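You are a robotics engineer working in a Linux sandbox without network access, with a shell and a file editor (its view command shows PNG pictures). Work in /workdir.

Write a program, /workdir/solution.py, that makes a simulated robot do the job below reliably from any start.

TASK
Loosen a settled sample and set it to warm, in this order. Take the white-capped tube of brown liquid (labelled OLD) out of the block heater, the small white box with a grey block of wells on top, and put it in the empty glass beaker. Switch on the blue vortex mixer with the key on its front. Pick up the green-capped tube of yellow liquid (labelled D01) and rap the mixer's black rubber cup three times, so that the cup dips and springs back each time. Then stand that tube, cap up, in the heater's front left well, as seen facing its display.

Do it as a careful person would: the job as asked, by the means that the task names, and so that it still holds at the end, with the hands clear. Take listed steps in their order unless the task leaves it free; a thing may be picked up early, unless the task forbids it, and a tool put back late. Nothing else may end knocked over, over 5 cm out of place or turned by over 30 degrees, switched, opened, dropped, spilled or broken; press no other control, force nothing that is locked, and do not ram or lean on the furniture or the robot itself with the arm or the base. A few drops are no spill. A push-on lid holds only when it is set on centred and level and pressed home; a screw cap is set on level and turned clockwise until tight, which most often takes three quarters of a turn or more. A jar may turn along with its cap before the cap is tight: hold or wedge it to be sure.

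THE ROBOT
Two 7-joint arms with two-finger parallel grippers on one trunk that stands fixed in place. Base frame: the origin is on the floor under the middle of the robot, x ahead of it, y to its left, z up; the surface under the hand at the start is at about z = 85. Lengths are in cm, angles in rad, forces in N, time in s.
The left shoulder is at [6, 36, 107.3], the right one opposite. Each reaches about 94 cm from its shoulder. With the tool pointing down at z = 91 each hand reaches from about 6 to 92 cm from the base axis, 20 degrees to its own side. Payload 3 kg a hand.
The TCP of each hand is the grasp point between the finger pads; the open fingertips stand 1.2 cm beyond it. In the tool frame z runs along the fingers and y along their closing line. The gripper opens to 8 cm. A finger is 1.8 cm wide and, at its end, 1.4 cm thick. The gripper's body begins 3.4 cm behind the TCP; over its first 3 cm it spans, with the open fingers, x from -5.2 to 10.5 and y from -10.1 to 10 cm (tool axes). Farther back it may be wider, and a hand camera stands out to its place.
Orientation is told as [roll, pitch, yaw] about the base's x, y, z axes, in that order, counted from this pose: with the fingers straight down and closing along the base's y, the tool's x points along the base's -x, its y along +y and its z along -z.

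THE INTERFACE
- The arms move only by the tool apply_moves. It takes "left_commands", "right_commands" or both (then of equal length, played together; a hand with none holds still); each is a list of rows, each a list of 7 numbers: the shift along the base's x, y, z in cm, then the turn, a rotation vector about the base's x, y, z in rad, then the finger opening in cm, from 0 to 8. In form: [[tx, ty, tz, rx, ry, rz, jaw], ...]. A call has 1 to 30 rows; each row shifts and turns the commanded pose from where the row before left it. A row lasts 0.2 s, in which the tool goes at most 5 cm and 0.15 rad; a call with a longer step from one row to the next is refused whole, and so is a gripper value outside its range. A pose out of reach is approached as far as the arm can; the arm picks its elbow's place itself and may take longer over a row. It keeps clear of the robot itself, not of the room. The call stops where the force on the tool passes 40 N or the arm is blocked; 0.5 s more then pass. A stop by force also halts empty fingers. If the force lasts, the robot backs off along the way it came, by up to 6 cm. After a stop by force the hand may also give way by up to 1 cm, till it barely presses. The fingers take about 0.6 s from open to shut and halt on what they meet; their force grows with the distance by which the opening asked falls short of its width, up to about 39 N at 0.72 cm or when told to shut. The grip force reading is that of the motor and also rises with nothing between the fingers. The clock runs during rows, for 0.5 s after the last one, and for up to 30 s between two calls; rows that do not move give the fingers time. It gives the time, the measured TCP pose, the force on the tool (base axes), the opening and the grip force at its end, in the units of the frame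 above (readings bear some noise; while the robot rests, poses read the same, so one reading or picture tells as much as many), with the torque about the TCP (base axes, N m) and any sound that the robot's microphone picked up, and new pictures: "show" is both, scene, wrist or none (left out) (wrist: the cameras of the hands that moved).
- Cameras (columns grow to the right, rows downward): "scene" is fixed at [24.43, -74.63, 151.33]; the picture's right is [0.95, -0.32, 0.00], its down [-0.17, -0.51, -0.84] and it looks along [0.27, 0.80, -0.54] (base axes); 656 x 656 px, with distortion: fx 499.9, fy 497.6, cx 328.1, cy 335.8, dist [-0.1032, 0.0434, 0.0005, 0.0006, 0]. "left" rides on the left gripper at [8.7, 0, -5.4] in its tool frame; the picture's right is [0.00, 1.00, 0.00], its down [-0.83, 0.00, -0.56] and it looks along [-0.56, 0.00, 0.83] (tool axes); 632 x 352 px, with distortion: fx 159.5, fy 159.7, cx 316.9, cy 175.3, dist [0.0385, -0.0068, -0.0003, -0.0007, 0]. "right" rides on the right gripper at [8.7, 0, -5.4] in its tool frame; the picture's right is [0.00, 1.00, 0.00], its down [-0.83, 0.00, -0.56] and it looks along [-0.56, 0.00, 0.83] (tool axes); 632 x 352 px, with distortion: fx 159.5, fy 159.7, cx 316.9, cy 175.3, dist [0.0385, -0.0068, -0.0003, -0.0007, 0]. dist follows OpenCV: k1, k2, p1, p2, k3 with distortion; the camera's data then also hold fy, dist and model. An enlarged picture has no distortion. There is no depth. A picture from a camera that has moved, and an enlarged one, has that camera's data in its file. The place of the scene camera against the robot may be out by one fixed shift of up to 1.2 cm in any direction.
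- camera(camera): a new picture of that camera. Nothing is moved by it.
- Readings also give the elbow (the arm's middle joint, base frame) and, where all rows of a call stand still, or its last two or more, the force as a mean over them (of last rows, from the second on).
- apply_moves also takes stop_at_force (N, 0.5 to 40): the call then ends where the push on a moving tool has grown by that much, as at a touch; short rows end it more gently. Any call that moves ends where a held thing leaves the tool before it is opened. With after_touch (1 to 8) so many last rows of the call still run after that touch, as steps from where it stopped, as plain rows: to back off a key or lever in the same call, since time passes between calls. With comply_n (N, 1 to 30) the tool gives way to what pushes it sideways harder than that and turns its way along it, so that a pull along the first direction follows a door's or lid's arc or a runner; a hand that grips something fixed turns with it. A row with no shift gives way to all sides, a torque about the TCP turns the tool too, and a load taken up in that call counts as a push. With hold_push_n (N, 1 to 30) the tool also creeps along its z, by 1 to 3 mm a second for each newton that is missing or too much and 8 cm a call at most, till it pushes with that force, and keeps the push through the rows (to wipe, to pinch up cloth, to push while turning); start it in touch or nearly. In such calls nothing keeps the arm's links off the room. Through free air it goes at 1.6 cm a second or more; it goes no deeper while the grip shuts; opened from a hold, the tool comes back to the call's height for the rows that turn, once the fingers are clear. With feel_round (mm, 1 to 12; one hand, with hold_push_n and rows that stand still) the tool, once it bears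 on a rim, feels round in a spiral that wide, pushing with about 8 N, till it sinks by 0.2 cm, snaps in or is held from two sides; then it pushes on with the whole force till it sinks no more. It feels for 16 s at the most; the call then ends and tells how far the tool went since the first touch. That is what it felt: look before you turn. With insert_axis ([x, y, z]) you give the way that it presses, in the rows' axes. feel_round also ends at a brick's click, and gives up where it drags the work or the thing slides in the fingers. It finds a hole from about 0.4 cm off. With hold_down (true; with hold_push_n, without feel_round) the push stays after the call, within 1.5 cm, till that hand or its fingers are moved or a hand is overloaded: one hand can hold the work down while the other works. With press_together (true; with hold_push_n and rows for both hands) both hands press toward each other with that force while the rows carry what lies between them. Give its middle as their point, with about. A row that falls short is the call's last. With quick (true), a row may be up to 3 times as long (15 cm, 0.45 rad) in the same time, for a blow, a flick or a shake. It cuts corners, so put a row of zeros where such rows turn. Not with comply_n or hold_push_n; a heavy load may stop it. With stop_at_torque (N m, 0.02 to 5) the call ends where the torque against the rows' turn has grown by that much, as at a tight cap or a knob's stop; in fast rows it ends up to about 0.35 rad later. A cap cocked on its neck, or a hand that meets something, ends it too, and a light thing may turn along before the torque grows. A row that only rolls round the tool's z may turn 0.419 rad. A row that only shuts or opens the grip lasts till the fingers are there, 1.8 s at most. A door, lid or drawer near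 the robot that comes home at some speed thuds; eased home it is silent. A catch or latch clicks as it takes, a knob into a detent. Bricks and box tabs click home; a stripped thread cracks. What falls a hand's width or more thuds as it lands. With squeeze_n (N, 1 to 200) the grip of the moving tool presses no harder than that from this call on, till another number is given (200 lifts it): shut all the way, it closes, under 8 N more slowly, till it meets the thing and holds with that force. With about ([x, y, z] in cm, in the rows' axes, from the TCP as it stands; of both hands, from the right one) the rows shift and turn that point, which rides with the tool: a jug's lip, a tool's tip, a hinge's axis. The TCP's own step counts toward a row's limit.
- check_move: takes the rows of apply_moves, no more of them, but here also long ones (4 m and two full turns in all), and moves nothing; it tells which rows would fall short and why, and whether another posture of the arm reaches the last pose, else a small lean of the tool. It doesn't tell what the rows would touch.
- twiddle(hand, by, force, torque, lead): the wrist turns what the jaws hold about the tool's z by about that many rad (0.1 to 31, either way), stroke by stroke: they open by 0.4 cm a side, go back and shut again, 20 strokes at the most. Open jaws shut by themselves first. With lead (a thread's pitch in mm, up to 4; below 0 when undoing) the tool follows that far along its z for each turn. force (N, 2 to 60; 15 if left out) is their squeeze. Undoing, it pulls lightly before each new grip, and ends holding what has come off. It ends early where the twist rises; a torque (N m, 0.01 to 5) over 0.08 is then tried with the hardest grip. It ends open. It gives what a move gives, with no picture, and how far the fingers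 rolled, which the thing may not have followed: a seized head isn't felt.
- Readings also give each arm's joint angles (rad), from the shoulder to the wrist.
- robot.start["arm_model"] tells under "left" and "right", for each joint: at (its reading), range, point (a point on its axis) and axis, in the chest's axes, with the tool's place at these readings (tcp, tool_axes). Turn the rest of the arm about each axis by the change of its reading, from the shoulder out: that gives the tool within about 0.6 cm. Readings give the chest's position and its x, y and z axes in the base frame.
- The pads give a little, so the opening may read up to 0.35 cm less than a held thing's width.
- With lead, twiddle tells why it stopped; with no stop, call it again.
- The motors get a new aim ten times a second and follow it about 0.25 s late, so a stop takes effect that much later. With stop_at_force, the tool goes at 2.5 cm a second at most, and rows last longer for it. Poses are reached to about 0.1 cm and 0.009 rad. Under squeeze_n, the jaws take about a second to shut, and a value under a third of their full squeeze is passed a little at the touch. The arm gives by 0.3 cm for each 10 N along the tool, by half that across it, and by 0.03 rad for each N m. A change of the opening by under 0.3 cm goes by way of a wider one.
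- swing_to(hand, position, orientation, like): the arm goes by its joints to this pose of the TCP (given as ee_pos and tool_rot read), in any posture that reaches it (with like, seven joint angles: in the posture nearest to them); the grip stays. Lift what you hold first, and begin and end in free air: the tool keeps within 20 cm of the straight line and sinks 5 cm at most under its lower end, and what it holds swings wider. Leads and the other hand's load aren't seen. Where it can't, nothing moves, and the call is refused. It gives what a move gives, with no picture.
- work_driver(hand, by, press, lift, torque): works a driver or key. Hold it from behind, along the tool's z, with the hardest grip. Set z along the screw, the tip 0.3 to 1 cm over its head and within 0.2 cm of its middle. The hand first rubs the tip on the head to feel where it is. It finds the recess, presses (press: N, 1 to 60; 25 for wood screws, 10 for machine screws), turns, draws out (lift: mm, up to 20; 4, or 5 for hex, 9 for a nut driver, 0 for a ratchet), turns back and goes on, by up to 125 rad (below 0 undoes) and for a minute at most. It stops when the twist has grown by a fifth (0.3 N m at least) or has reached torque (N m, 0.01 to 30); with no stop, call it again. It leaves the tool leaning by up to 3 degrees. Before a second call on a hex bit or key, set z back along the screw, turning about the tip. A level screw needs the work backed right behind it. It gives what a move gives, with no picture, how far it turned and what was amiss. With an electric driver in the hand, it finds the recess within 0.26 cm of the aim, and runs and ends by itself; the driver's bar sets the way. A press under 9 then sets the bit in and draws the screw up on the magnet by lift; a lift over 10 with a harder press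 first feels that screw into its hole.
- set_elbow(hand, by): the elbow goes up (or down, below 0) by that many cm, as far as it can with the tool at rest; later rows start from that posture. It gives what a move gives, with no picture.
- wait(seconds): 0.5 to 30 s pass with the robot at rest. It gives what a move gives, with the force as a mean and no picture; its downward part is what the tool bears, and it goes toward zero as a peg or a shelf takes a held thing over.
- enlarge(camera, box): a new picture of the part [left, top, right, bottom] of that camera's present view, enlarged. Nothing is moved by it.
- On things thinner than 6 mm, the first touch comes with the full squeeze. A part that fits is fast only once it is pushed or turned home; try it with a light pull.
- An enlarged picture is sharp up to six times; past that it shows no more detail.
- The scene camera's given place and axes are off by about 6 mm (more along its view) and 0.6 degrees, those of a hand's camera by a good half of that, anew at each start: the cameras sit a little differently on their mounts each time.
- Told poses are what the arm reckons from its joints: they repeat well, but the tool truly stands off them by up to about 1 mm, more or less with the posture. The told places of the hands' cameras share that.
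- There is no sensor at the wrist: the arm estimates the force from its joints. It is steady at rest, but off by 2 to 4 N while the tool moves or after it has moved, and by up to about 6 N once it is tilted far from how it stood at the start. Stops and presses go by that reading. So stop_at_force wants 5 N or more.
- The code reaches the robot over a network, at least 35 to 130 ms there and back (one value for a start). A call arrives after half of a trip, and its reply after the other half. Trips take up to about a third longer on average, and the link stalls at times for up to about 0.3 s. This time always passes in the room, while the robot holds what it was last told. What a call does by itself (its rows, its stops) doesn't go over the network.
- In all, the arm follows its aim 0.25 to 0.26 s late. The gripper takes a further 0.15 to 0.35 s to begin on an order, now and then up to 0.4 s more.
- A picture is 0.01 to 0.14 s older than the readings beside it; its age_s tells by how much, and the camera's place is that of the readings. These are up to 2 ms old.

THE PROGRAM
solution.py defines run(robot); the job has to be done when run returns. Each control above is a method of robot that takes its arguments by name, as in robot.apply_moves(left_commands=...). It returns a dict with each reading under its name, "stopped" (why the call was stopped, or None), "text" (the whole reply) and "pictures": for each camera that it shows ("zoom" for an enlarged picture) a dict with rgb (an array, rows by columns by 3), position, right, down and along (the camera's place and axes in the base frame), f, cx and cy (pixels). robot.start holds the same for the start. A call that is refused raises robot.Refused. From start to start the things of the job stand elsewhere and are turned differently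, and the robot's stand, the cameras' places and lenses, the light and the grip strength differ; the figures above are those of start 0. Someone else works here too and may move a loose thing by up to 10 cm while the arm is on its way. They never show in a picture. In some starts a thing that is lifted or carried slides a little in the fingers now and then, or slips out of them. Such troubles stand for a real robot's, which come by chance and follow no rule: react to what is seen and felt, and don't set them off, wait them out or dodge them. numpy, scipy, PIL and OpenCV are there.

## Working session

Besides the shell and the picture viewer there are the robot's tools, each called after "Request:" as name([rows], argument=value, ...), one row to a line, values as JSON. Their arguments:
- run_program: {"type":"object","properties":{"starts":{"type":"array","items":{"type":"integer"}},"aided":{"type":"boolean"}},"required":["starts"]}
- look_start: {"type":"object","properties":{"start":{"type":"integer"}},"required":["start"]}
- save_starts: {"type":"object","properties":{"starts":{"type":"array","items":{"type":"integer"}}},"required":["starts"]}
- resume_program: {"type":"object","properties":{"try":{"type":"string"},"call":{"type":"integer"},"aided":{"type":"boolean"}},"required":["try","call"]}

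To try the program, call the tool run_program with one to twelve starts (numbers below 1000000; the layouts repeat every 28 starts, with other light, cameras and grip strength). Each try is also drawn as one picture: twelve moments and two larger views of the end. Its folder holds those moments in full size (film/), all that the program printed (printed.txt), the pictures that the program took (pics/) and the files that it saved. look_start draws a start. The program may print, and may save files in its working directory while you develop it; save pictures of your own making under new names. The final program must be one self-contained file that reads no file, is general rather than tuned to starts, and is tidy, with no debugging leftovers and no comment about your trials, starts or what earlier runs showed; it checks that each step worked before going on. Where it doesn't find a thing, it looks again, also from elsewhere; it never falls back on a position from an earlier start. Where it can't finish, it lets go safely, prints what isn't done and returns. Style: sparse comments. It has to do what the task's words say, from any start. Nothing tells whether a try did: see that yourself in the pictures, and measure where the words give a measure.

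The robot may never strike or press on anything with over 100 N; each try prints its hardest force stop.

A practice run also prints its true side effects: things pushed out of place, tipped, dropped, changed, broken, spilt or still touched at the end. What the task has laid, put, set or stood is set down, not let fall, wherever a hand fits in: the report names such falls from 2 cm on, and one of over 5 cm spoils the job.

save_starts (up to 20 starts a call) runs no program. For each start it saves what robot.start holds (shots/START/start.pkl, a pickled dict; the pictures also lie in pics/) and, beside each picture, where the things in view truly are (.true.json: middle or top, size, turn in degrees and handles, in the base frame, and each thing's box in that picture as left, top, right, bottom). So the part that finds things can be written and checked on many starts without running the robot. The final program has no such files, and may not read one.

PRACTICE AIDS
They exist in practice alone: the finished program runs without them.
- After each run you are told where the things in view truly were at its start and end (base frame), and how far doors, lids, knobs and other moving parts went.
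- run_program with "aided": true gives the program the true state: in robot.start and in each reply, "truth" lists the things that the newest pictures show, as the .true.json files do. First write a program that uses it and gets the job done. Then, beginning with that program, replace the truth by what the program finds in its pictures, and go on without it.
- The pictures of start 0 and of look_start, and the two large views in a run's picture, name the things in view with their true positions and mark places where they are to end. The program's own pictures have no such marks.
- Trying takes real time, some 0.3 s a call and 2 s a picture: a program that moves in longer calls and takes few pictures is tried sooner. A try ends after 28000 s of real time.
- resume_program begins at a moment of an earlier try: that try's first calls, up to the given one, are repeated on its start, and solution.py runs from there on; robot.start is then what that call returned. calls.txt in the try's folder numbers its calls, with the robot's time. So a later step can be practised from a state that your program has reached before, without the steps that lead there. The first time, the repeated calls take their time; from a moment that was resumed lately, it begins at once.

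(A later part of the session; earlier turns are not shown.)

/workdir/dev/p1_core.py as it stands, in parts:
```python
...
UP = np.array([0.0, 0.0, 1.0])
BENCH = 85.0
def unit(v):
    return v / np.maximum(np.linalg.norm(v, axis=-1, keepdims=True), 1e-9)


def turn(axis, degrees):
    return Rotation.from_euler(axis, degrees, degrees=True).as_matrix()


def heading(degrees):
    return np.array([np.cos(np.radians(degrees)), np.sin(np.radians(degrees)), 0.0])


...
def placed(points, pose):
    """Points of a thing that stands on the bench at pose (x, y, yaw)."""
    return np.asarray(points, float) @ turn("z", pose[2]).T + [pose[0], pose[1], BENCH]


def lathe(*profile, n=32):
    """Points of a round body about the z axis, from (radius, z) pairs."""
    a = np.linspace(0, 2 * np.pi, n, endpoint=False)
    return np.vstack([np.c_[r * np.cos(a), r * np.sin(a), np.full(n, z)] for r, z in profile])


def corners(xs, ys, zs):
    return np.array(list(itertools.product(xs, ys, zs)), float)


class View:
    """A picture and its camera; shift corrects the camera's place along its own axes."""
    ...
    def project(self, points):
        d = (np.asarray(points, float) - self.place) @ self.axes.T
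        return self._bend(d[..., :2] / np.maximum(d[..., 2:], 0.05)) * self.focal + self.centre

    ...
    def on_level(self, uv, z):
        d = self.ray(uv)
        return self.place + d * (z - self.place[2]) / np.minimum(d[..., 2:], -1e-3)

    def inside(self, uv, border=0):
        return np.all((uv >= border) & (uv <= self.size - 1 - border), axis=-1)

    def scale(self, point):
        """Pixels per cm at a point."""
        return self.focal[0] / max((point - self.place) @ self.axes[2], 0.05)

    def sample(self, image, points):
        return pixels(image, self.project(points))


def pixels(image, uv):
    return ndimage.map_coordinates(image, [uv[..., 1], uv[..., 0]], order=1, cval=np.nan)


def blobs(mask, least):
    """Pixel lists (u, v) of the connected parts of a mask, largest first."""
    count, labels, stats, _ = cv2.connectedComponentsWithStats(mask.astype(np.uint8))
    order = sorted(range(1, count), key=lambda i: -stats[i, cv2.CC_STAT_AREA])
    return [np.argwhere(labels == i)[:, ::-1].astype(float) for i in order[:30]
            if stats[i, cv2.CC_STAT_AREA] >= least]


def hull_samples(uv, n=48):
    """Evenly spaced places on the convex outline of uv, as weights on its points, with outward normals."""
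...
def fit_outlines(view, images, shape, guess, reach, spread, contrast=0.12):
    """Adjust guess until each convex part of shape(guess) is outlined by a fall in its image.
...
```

View /workdir/dev/m.png

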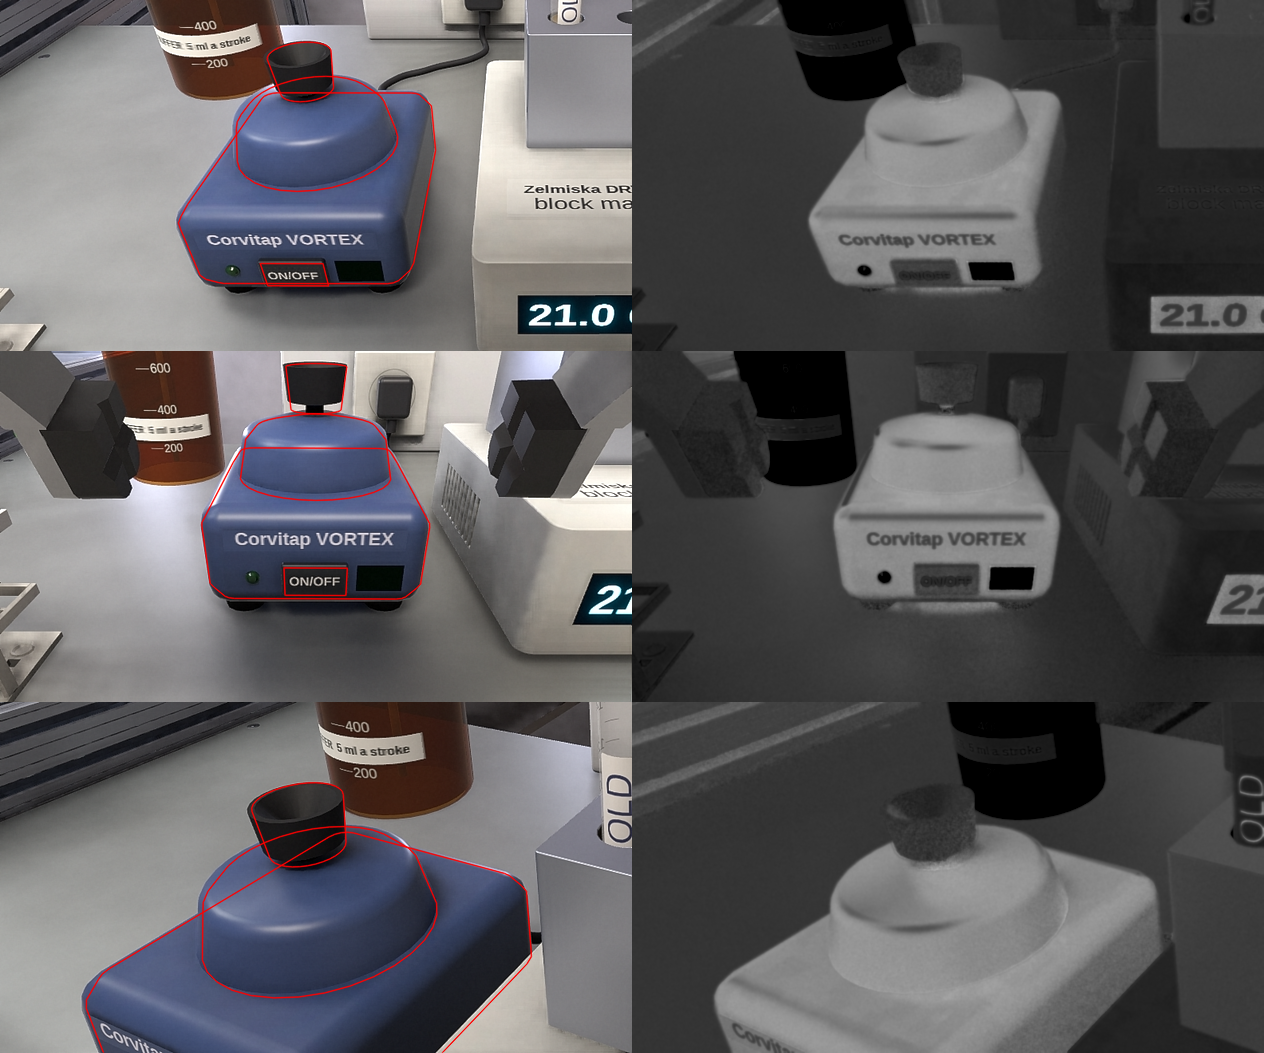

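```bash
cd /workdir/dev; cat > p2_find.py <<'E'


def best_shift(view, images, parts, shifts, gap):
    """The shift that best lays the parts' outlines on falls in their images, and its score."""
    score = np.zeros(len(shifts))
    for image, part in zip(images, parts):
        weights, normal = hull_samples(view.project(part), 24)
        uv = view.project(weights @ part + shifts[:, None])
        step = normal * max(gap * view.scale(part.mean(0)), 1.0)
        score += np.clip(np.nan_to_num(pixels(image, uv - step) - pixels(image, uv + step)), -0.1, 0.4).mean(1)
    return shifts[np.argmax(score)], score.max()


def grid(reach, step):
    line = np.arange(-reach, reach + step / 2, step)
    return corners(line, line, [0])


# The hand, in tool axes.
CAMERA_PLACE = np.array([8.65, 0.0, -5.31])
CAMERA_AXES = np.array([[0, 1, 0], [-0.827, 0, -0.5622], [-0.5622, 0, 0.827]])
SHUT_PADS = np.vstack([corners([0.875], [-0.845, 0.845], [-0.745, 0.79]), corners([-0.875], [-0.68, 0.68], [-0.745])])

# The things, each in its own axes: x away from its front, z up from its foot.
WELLS = corners([1.0, 5.6], [3.5, 0.0, -3.5], [13.5])
FRONT_LEFT = 0
WELL_DEPTH = 5.9
HEATER_KEY = corners([-10.4, -10.0], [-6.4, -3.0], [2.6, 5.0])
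HEATER_DISPLAY = corners([-10.0], [-1.1, 5.9], [2.6, 5.0])
MIXER_BODY = np.vstack([lathe((0.9, 1.05), (1.5, 1.8), (1.25, 5.1), (0.6, 5.9), n=16) + c
                        for c in corners([-5.5, 5.5], [-4.45, 4.45], [0])])
MIXER_KEY = corners([-7.3, -7.0], [-1.62, 1.62], [1.8, 3.45])
MIXER_DISPLAY = corners([-7.0], [-4.55, -2.1], [1.9, 3.35])
MIXER_LAMP = np.array([-7.05, 3.25, 2.65])
CUP = lathe((1.4, 9.5), (1.62, 11.55))
CUP_FLOOR, CUP_TRAVEL = 10.3, 0.3
RIM_RADIUS, RIM_HEIGHT, BEAKER_FLOOR = 3.43, 9.4, 0.3
TUBE_LENGTH, RACK_FLOOR = 12.0, 0.3
CAP = lathe((1.1, 10.8), (1.1, 11.85), (0.97, 12.0))
LIQUID = lathe((0.17, 0.1), (0.72, 2.2), (0.72, 3.0))


def tool_pose(picture):
    """The tool's place and axes that belong to a hand camera's picture."""
    axes = np.array([picture["right"], picture["down"], picture["along"]]).T @ CAMERA_AXES
    return picture["position"] - axes @ CAMERA_PLACE, Rotation.from_matrix(axes).as_matrix()


def mount_shift(view):
    """How far the camera sits off its told place, from a picture of the shut pads; None if unclear."""
    place, axes = tool_pose(view.picture)
    pads, black = SHUT_PADS @ axes.T + place, view.tint("black")
    sight = unit(place - view.place)
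    across = np.array([axes[:, 1], np.cross(sight, axes[:, 1]), sight])
    shift, _ = best_shift(view, [black], [pads], grid(1.4, 0.1) @ across, 0.15)
    shift, share = fit_outlines(view, [black], lambda x: [pads + x], shift, 0.25, np.ones(3))
    return -shift @ view.axes.T if share[0] > 0.7 else None


def spots(view, tint, level, z, least, most):
    """Places at height z of the patches of a colour that are between least and most cm across."""
    found = []
    for uv in blobs(view.tint(tint) > level, 5):
        place = view.on_level(uv.mean(0), z)
        slant = unit(place - view.place) @ view.axes[2]
        across = 2 * np.sqrt(len(uv) * slant / np.pi) / view.scale(place)
        if least < across < most and 20 < place[0] < 115 and abs(place[1]) < 80:
            found.append((place, uv))
    return found


def heater_guesses(view):
    """Poses of the heater, from its orange key with the teal display to its left."""
    teal, guesses = np.maximum(view.tint("teal"), 0), []
    for key, _ in spots(view, "orange", 0.35, BENCH + 3.8, 1.3, 5.0):
        poses = [[*(key - turn("z", yaw) @ HEATER_KEY.mean(0))[:2], yaw] for yaw in range(-50, 51, 10)]
        line = np.linspace(HEATER_DISPLAY[:2].mean(0), HEATER_DISPLAY[2:].mean(0), 12)
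        lit = [np.nan_to_num(view.sample(teal, placed(line, pose))).mean() for pose in poses]
        if max(lit) > 0.2:
            guesses.append(np.array(poses[np.argmax(lit)]))
    return guesses


def well_rims(pose):
    return [lathe((0.92, 0.0)) + well for well in placed(WELLS, pose)]


def fit_wells(view, guess, reach=1.2):
    """The heater's pose and which wells show empty; None unless three wells are plain to see."""
    images = [view.tint("dark")] * len(WELLS)
    shift, _ = best_shift(view, images, well_rims(guess), grid(reach, 0.15), 0.2)
    pose, share = fit_outlines(view, images, well_rims, guess + shift, 0.3, np.array([0.5, 0.5, 4.0]))
    return (pose, share > 0.8) if np.sum(share > 0.7) >= 3 else None


def fit_heater(view, guess):
    """The heater's pose from a view of its front and its wells."""
    dark = view.tint("dark")
    images = [view.tint("orange"), dark] + [dark] * len(WELLS)
    key, trials = placed(HEATER_KEY.mean(0), guess), []
    for yaw in guess[2] + np.arange(-24, 25, 3):
        pose = np.array([*(key - turn("z", yaw) @ HEATER_KEY.mean(0))[:2], yaw])
        parts = [placed(HEATER_KEY, pose), placed(HEATER_DISPLAY, pose)] + well_rims(pose)
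        shift, score = best_shift(view, images, parts, grid(3.0, 0.3), 0.3)
        trials.append((score, pose + shift))
    found = fit_wells(view, max(trials, key=lambda t: t[0])[1], 0.6)
    return None if found is None else found[0]


def mixer_guesses(view):
    return [np.array([place[0] + 0.5, place[1], 0.0]) for place, _ in spots(view, "blue", 0.22, BENCH + 5, 7, 17)]


def mixer_parts(pose):
    return [placed(part, pose) for part in (MIXER_BODY, MIXER_KEY, MIXER_DISPLAY, CUP)]


def fit_mixer(view, guess, yaws=(0,), reach=1.5):
    """The mixer's pose; None unless its key shows."""
    blue = view.tint("blue")
    images = [blue, -blue, -blue, view.tint("black")]
    trials = []
    for yaw in yaws:
        shift, score = best_shift(view, images, mixer_parts(guess + [0, 0, yaw]), grid(reach, 0.3), 0.35)
        trials.append((score, guess + shift + [0, 0, yaw]))
    guess = max(trials, key=lambda t: t[0])[1]
    pose, share = fit_outlines(view, images, mixer_parts, guess, 0.5, np.array([1.0, 1.0, 6.0]), 0.08)
    return pose if share[1] > 0.6 and share.mean() > 0.5 else None


def fit_cup(view, guess):
    """The mixer's pose from a close view of its cup."""
    images = [view.tint("black")]
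    shift, _ = best_shift(view, images, [placed(CUP, guess)], grid(0.9, 0.15), 0.2)
    place, share = fit_outlines(view, images, lambda x: [placed(CUP, [*x, 0])], (guess + shift)[:2], 0.3,
                                np.full(2, 0.5))
    return np.array([*place, guess[2]]) if share[0] > 0.5 else None


def lamp_lit(view, mixer):
    glow = view.sample(view.g, placed(MIXER_LAMP + grid(0.15, 0.15)[:, ::-1], mixer))
    return np.median(glow) > np.log(200)


def cap_guesses(view):
    return [np.array([place[0], place[1], 0.0])
            for place, _ in spots(view, "green", 0.22, BENCH + RACK_FLOOR + 11.5, 1.6, 3.4)]


def fit_cap(view, guess):
    """The place of the upright green-capped tube in the rack."""
    images, cap = [view.tint("green")], CAP + RACK_FLOOR * UP
    shift, _ = best_shift(view, images, [placed(cap, guess)], grid(3.0, 0.2), 0.25)
    place, share = fit_outlines(view, images, lambda x: [placed(cap, [*x, 0])], (guess + shift)[:2], 0.3,
                                np.full(2, 0.5), 0.08)
    return np.array([*place, 0.0]) if share[0] > 0.8 else None


def rim_peaks(view, low, high, step, count):
    """Likeliest middles of the beaker's rim, a thin dark ring, between two corners; with their scores."""
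    pad = RIM_RADIUS + 1
    xs, ys = (np.arange(low[i] - pad, high[i] + pad, step) for i in (0, 1))
    level = corners(xs, ys, [BENCH + RIM_HEIGHT]).reshape(len(xs), len(ys), 3)
    light = cv2.GaussianBlur(view.light, (0, 0), max(0.06 * view.scale(level.mean((0, 1))), 0.1))
    plan = view.sample(light, level)

    def moved(image, way):
        return np.roll(image, tuple(-np.round(way[:2] / step).astype(int)), (0, 1))

    score = np.zeros_like(plan)
    for angle in np.arange(0, 180, 7.5):
        way = heading(angle)
        line = np.minimum(moved(plan, 0.45 * way), moved(plan, -0.45 * way)) - plan
        line = np.clip(np.nan_to_num(line) / 0.12, 0, 1)
        score += (moved(line, RIM_RADIUS * way) + moved(line, -RIM_RADIUS * way)) / 48
    score = ndimage.gaussian_filter(score, 0.08 / step) - ndimage.uniform_filter(score, int(2.5 / step))
    tops = np.argwhere((score == ndimage.maximum_filter(score, int(3 / step))) & (score > 0.1))
    tops = sorted(tops, key=lambda t: -score[tuple(t)])[:count]
    return [(np.array([xs[i], ys[j], 0.0]), score[i, j]) for i, j in tops]


def beaker_guesses(view):
    return [place for place, score in rim_peaks(view, (24, -62), (85, 45), 0.15, 2) if score > 0.2]


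def fit_beaker(view, guess, reach=3.0):
    peaks = rim_peaks(view, guess - reach, guess + reach, 0.06, 1)
    return peaks[0][0] if peaks and peaks[0][1] > 0.35 else None


def tall_things(views):
    """Boxes under whatever shows the same colour from several sides, above the height of the low things."""
    axes = np.arange(24.0, 112), np.arange(-80.0, 70), np.arange(BENCH + 10, BENCH + 32)
    cells = corners(*axes).reshape(*map(len, axes), 3)
    tints = {"green": 0.2, "blue": 0.3, "yellow": 0.55, "teal": 0.35}
    seen, agree = 0, dict.fromkeys(tints, 0)
    for view in views:
        uv = view.project(cells)
        side, low = np.moveaxis((uv - view.centre) / view.focal, -1, 0)
        clear = view.inside(uv) & ((low < 0.25) | ((abs(side) > 1.1) & (low < 0.65)))
        u, v = np.moveaxis(np.where(clear[..., None], uv + 0.5, 0).astype(int), -1, 0)
        seen = seen + clear
        for tint, least in tints.items():
            agree[tint] = agree[tint] + (clear & (ndimage.maximum_filter(view.tint(tint), 5) > least)[v, u])
    boxes = []
    for tint in tints:
        labels, count = ndimage.label((agree[tint] >= 3) & (agree[tint] >= 0.8 * seen), np.ones((3, 3, 3)))
        for k in range(1, count + 1):
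            part = cells[labels == k]
            middle, size, yaw = cv2.minAreaRect(part[:, :2].astype(np.float32))
            if len(part) > 2:
                boxes.append((*middle, yaw, size[0] / 2, size[1] / 2, part[:, 2].max(), tint))
    return boxes
E
cat > lib.py <<'E'
exec(open('/workdir/dev/p1_core.py').read()+open('/workdir/dev/p2_find.py').read())
import pickle,json,time
np.set_printoptions(precision=2,suppress=True,linewidth=200)
def truth(s):
    T={}
    for c in ['scene','left','right']:
        for t in json.load(open(f'/workdir/shots/{s}/pics/000_{c}.true.json'))['things']: T[t['name']]=np.array(t.get('centre',t.get('top')))
    return T
E
cat > t.py <<'E'
from lib import *
for s in range(28):
    d=pickle.load(open(f'../shots/{s}/start.pkl','rb')); T=truth(s); out=[]
    for h in ('right','left'):
        v=View(d['pictures'][h])
        f=lambda gs,t:' '.join('(%.1f,%.1f)'%tuple(g[:2]-t[:2]) for g in gs)
        pk=rim_peaks(v,(24,-62),(85,45),0.15,2)
        out.append('H'+f(heater_guesses(v),T['waste tube']-[1,3.5,0])+' M'+f(mixer_guesses(v),T['vortex cup'])+' C'+f(cap_guesses(v),T['test tube'])+' B'+' '.join(('*' if np.linalg.norm((p-T['lab beaker'])[:2])<2 else '')+'%.2f'%q for p,q in pk))
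    print(s,' | '.join(out))
E
time python3 t.py
```

```text
0 H(1.7,-37.3) (0.0,-0.0) M(-2.6,-1.0) C(-0.3,-0.2) (14.2,-58.0) B*0.66 0.23 | H(0.3,-0.6) M(-2.6,0.5) C(-0.1,0.1) B*0.31 0.19
1 H(-2.6,-32.5) M(-1.6,-0.2) C B0.23 0.22 | H(0.0,-0.1) M(-1.7,0.8) C(-0.3,0.2) B0.22 0.22
2 H(-1.1,-34.3) (-0.0,-0.2) M(-0.8,-0.4) C(2.3,-89.4) (3.2,-81.2) (-0.1,0.5) (15.1,-58.9) B*0.73 0.20 | H(1.2,-40.2) (-0.6,0.9) M(-2.7,1.8) C(-0.0,0.1) (13.3,-52.4) B*0.45 0.19
3 H(-0.3,-34.3) (-0.3,0.2) M(-2.0,-0.4) C(6.1,-83.6) (-0.3,-0.3) (14.8,-57.9) B*0.64 0.17 | H(-0.6,-0.5) M(-1.8,0.1) C(-0.6,-0.1) B*0.30 0.21
4 H(-0.4,-33.4) (0.2,-0.1) M(-1.2,-0.4) C(4.2,-80.0) (-0.1,-0.0) (15.1,-59.2) B*0.71 0.20 | H(-1.0,-39.2) (-0.2,-0.6) M(-1.6,-0.3) C(-0.0,-0.4) (14.1,-55.0) B*0.35 0.21
5 H(1.8,-37.8) (0.8,-0.2) M(-1.6,-0.6) C(0.1,0.3) (14.6,-58.3) B*0.46 0.22 | H(0.5,-1.4) M(-2.1,-0.1) C(0.1,-0.4) B*0.44 0.19
6 H(1.9,-39.0) (0.6,0.1) M(-0.7,0.5) C(0.0,1.0) (15.0,-57.5) B*0.47 0.21 | H(0.3,0.4) M(-2.1,1.2) C(0.0,0.5) B*0.41 0.19
7 H(-0.0,-34.8) (0.5,-0.5) M(-0.8,-0.7) C(-10.3,-51.9) (5.0,-83.3) (0.2,-0.3) (15.4,-59.0) B*0.38 0.16 | H(-0.1,-39.8) (0.5,-0.8) M(-0.3,-0.1) C(0.2,-0.1) (15.4,-57.1) B*0.28 0.16
8 H(0.3,-33.4) (0.4,-0.3) M(-0.3,-0.7) C(15.1,-59.5) B*0.64 0.21 | H(-0.8,-37.6) (-0.1,0.7) M(-1.4,0.9) C(0.3,0.3) (14.6,-53.5) B*0.53 0.22
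9 H(-1.7,-34.3) M(-1.4,-0.0) C(15.3,-58.6) B0.22 0.22 | H M(-1.6,0.9) C(-0.1,0.4) B0.24 0.22
10 H(1.0,-36.9) (0.3,-0.5) M(-2.1,-0.9) C(0.2,-0.7) (14.6,-58.0) B*0.66 0.22 | H(0.3,-40.3) (-0.5,-0.2) M(-2.0,0.1) C(-15.8,-40.4) (-0.3,0.2) (13.5,-55.5) B*0.49 0.17
11 H(-1.8,-31.8) (0.0,0.2) M(-1.3,-0.0) C(2.5,-82.1) (-0.1,0.2) (15.5,-57.8) B*0.72 0.22 | H(-0.3,-0.9) M(-1.3,0.4) C(-0.8,0.1) (35.5,40.8) (40.8,47.4) B*0.39 0.23
12 H(1.0,-36.1) (0.0,-0.0) M(-2.3,-0.8) C(0.0,-0.6) (14.6,-58.0) B*0.62 0.19 | H M(-2.2,1.7) C(-0.1,0.5) B*0.54 0.21
13 H(-1.3,-34.5) (-0.1,-0.0) M(-1.1,-0.1) C(15.4,-58.6) B*0.71 0.19 | H(-0.2,-40.1) (0.1,-0.3) M(-1.7,0.5) C(-0.1,-0.1) (41.0,43.8) B*0.53 0.21
14 H(0.8,-35.0) (-0.4,0.1) M(-3.4,-1.7) C(-0.2,-0.5) (13.6,-56.9) B*0.40 0.20 | H(-0.3,-0.3) M(-2.0,0.5) C(-0.5,-0.2) B0.23 0.22
15 H(-1.0,-32.2) (-0.2,-0.2) M(-1.5,-0.9) C(3.4,-76.7) (15.0,-59.4) B*0.47 0.21 | H(0.8,-42.6) (0.0,-0.4) M(-2.2,0.6) C(-0.1,-0.1) B*0.49 0.21
16 H(-1.3,-33.0) (0.0,0.1) M(-1.5,-0.6) C(2.7,-79.6) (0.2,-0.2) B*0.63 0.22 | H(-0.3,-39.3) (0.4,-0.7) M(-1.1,0.1) C(0.4,-0.3) B*0.44 0.23
17 H(0.6,-38.6) (-0.1,-0.3) M(-1.9,-0.3) C(-0.6,0.7) (0.6,-61.2) (14.3,-58.7) B*0.73 0.22 | H(-0.9,-39.5) M(-1.2,0.3) C(-0.3,0.0) (15.1,-55.9) B*0.49 0.25
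18 H M(0.2,-1.4) C(4.3,-78.9) (0.1,-0.5) (15.0,-58.6) B*0.60 0.19 | H(-1.8,-39.6) M(-1.2,0.2) C(-0.4,-0.2) B*0.56 0.19
19 H(0.1,-33.5) (0.3,-0.6) M(-1.3,-1.1) C(5.9,-80.3) (0.3,-1.1) (15.1,-59.2) B*0.65 0.21 | H(0.2,-41.5) (0.3,-1.4) M(-1.3,-0.1) C(-0.3,-0.6) (38.9,32.2) B*0.34 0.15
20 H(-0.4,-34.1) M(-1.6,-1.0) C(6.5,-89.5) (5.9,-81.1) (0.1,-0.7) (14.6,-58.6) B*0.21 0.20 | H(0.0,1.3) M(-1.7,1.0) C B0.28 0.21
21 H(-1.1,-35.0) (-0.4,-0.4) M(-1.9,-0.7) C(-10.4,-51.2) (4.2,-84.5) (-0.5,-0.4) (14.7,-58.4) B*0.67 0.19 | H(1.2,-41.8) (0.4,0.3) M(-2.1,1.4) C(0.1,0.3) (14.4,-53.7) B*0.62 0.22
22 H(0.5,-34.7) (-0.1,0.0) M(-0.3,-0.5) C(-0.1,0.2) (14.3,-57.8) B*0.41 0.20 | H(0.0,-1.0) M(-1.4,-0.2) C(0.1,-0.4) B*0.53 0.22
23 H(0.5,-36.7) (-0.3,0.2) M(-2.0,-0.8) C(0.1,-0.7) (14.1,-56.6) B*0.60 0.20 | H(0.1,-0.0) M(-2.3,0.8) C(-0.0,0.2) B*0.56 0.18
24 H(1.3,-36.3) (0.3,-0.2) M(-2.7,-0.8) C(11.3,-97.6) (0.4,-0.4) (14.4,-57.9) B*0.63 0.20 | H(2.2,-42.0) (-0.2,-0.7) M(-1.5,1.1) C(-17.5,-39.8) (-0.3,-0.3) (13.1,-55.6) B*0.31 0.14
25 H(-1.0,-34.1) (-0.3,0.0) M(-1.1,-0.1) C(3.8,-82.3) (-0.2,1.1) (14.6,-58.8) B*0.43 0.24 | H(-0.1,-40.9) (0.3,-1.1) M(-1.4,0.1) C(-0.1,-0.2) (14.9,-56.2) (45.9,47.5) (40.8,43.3) B*0.46 0.18
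26 H(0.5,-35.7) (-0.4,0.2) M(-1.8,-0.4) C(-0.4,-0.1) (14.3,-57.9) B*0.67 0.18 | H(-1.1,-38.4) (0.3,-0.5) M(-0.4,0.1) C(0.1,-0.1) (15.3,-55.8) B*0.57 0.19
27 H(-2.4,-30.6) (-0.3,0.4) M(-1.3,0.0) C(-0.8,-83.6) (-0.8,0.2) (1.3,-77.0) (15.5,-59.0) B*0.66 0.28 | H(0.8,-2.3) M(-0.1,-0.6) C(-0.1,-0.8) B*0.41 0.22
real	0m7.824s
user	0m7.285s
sys	0m0.698s
```

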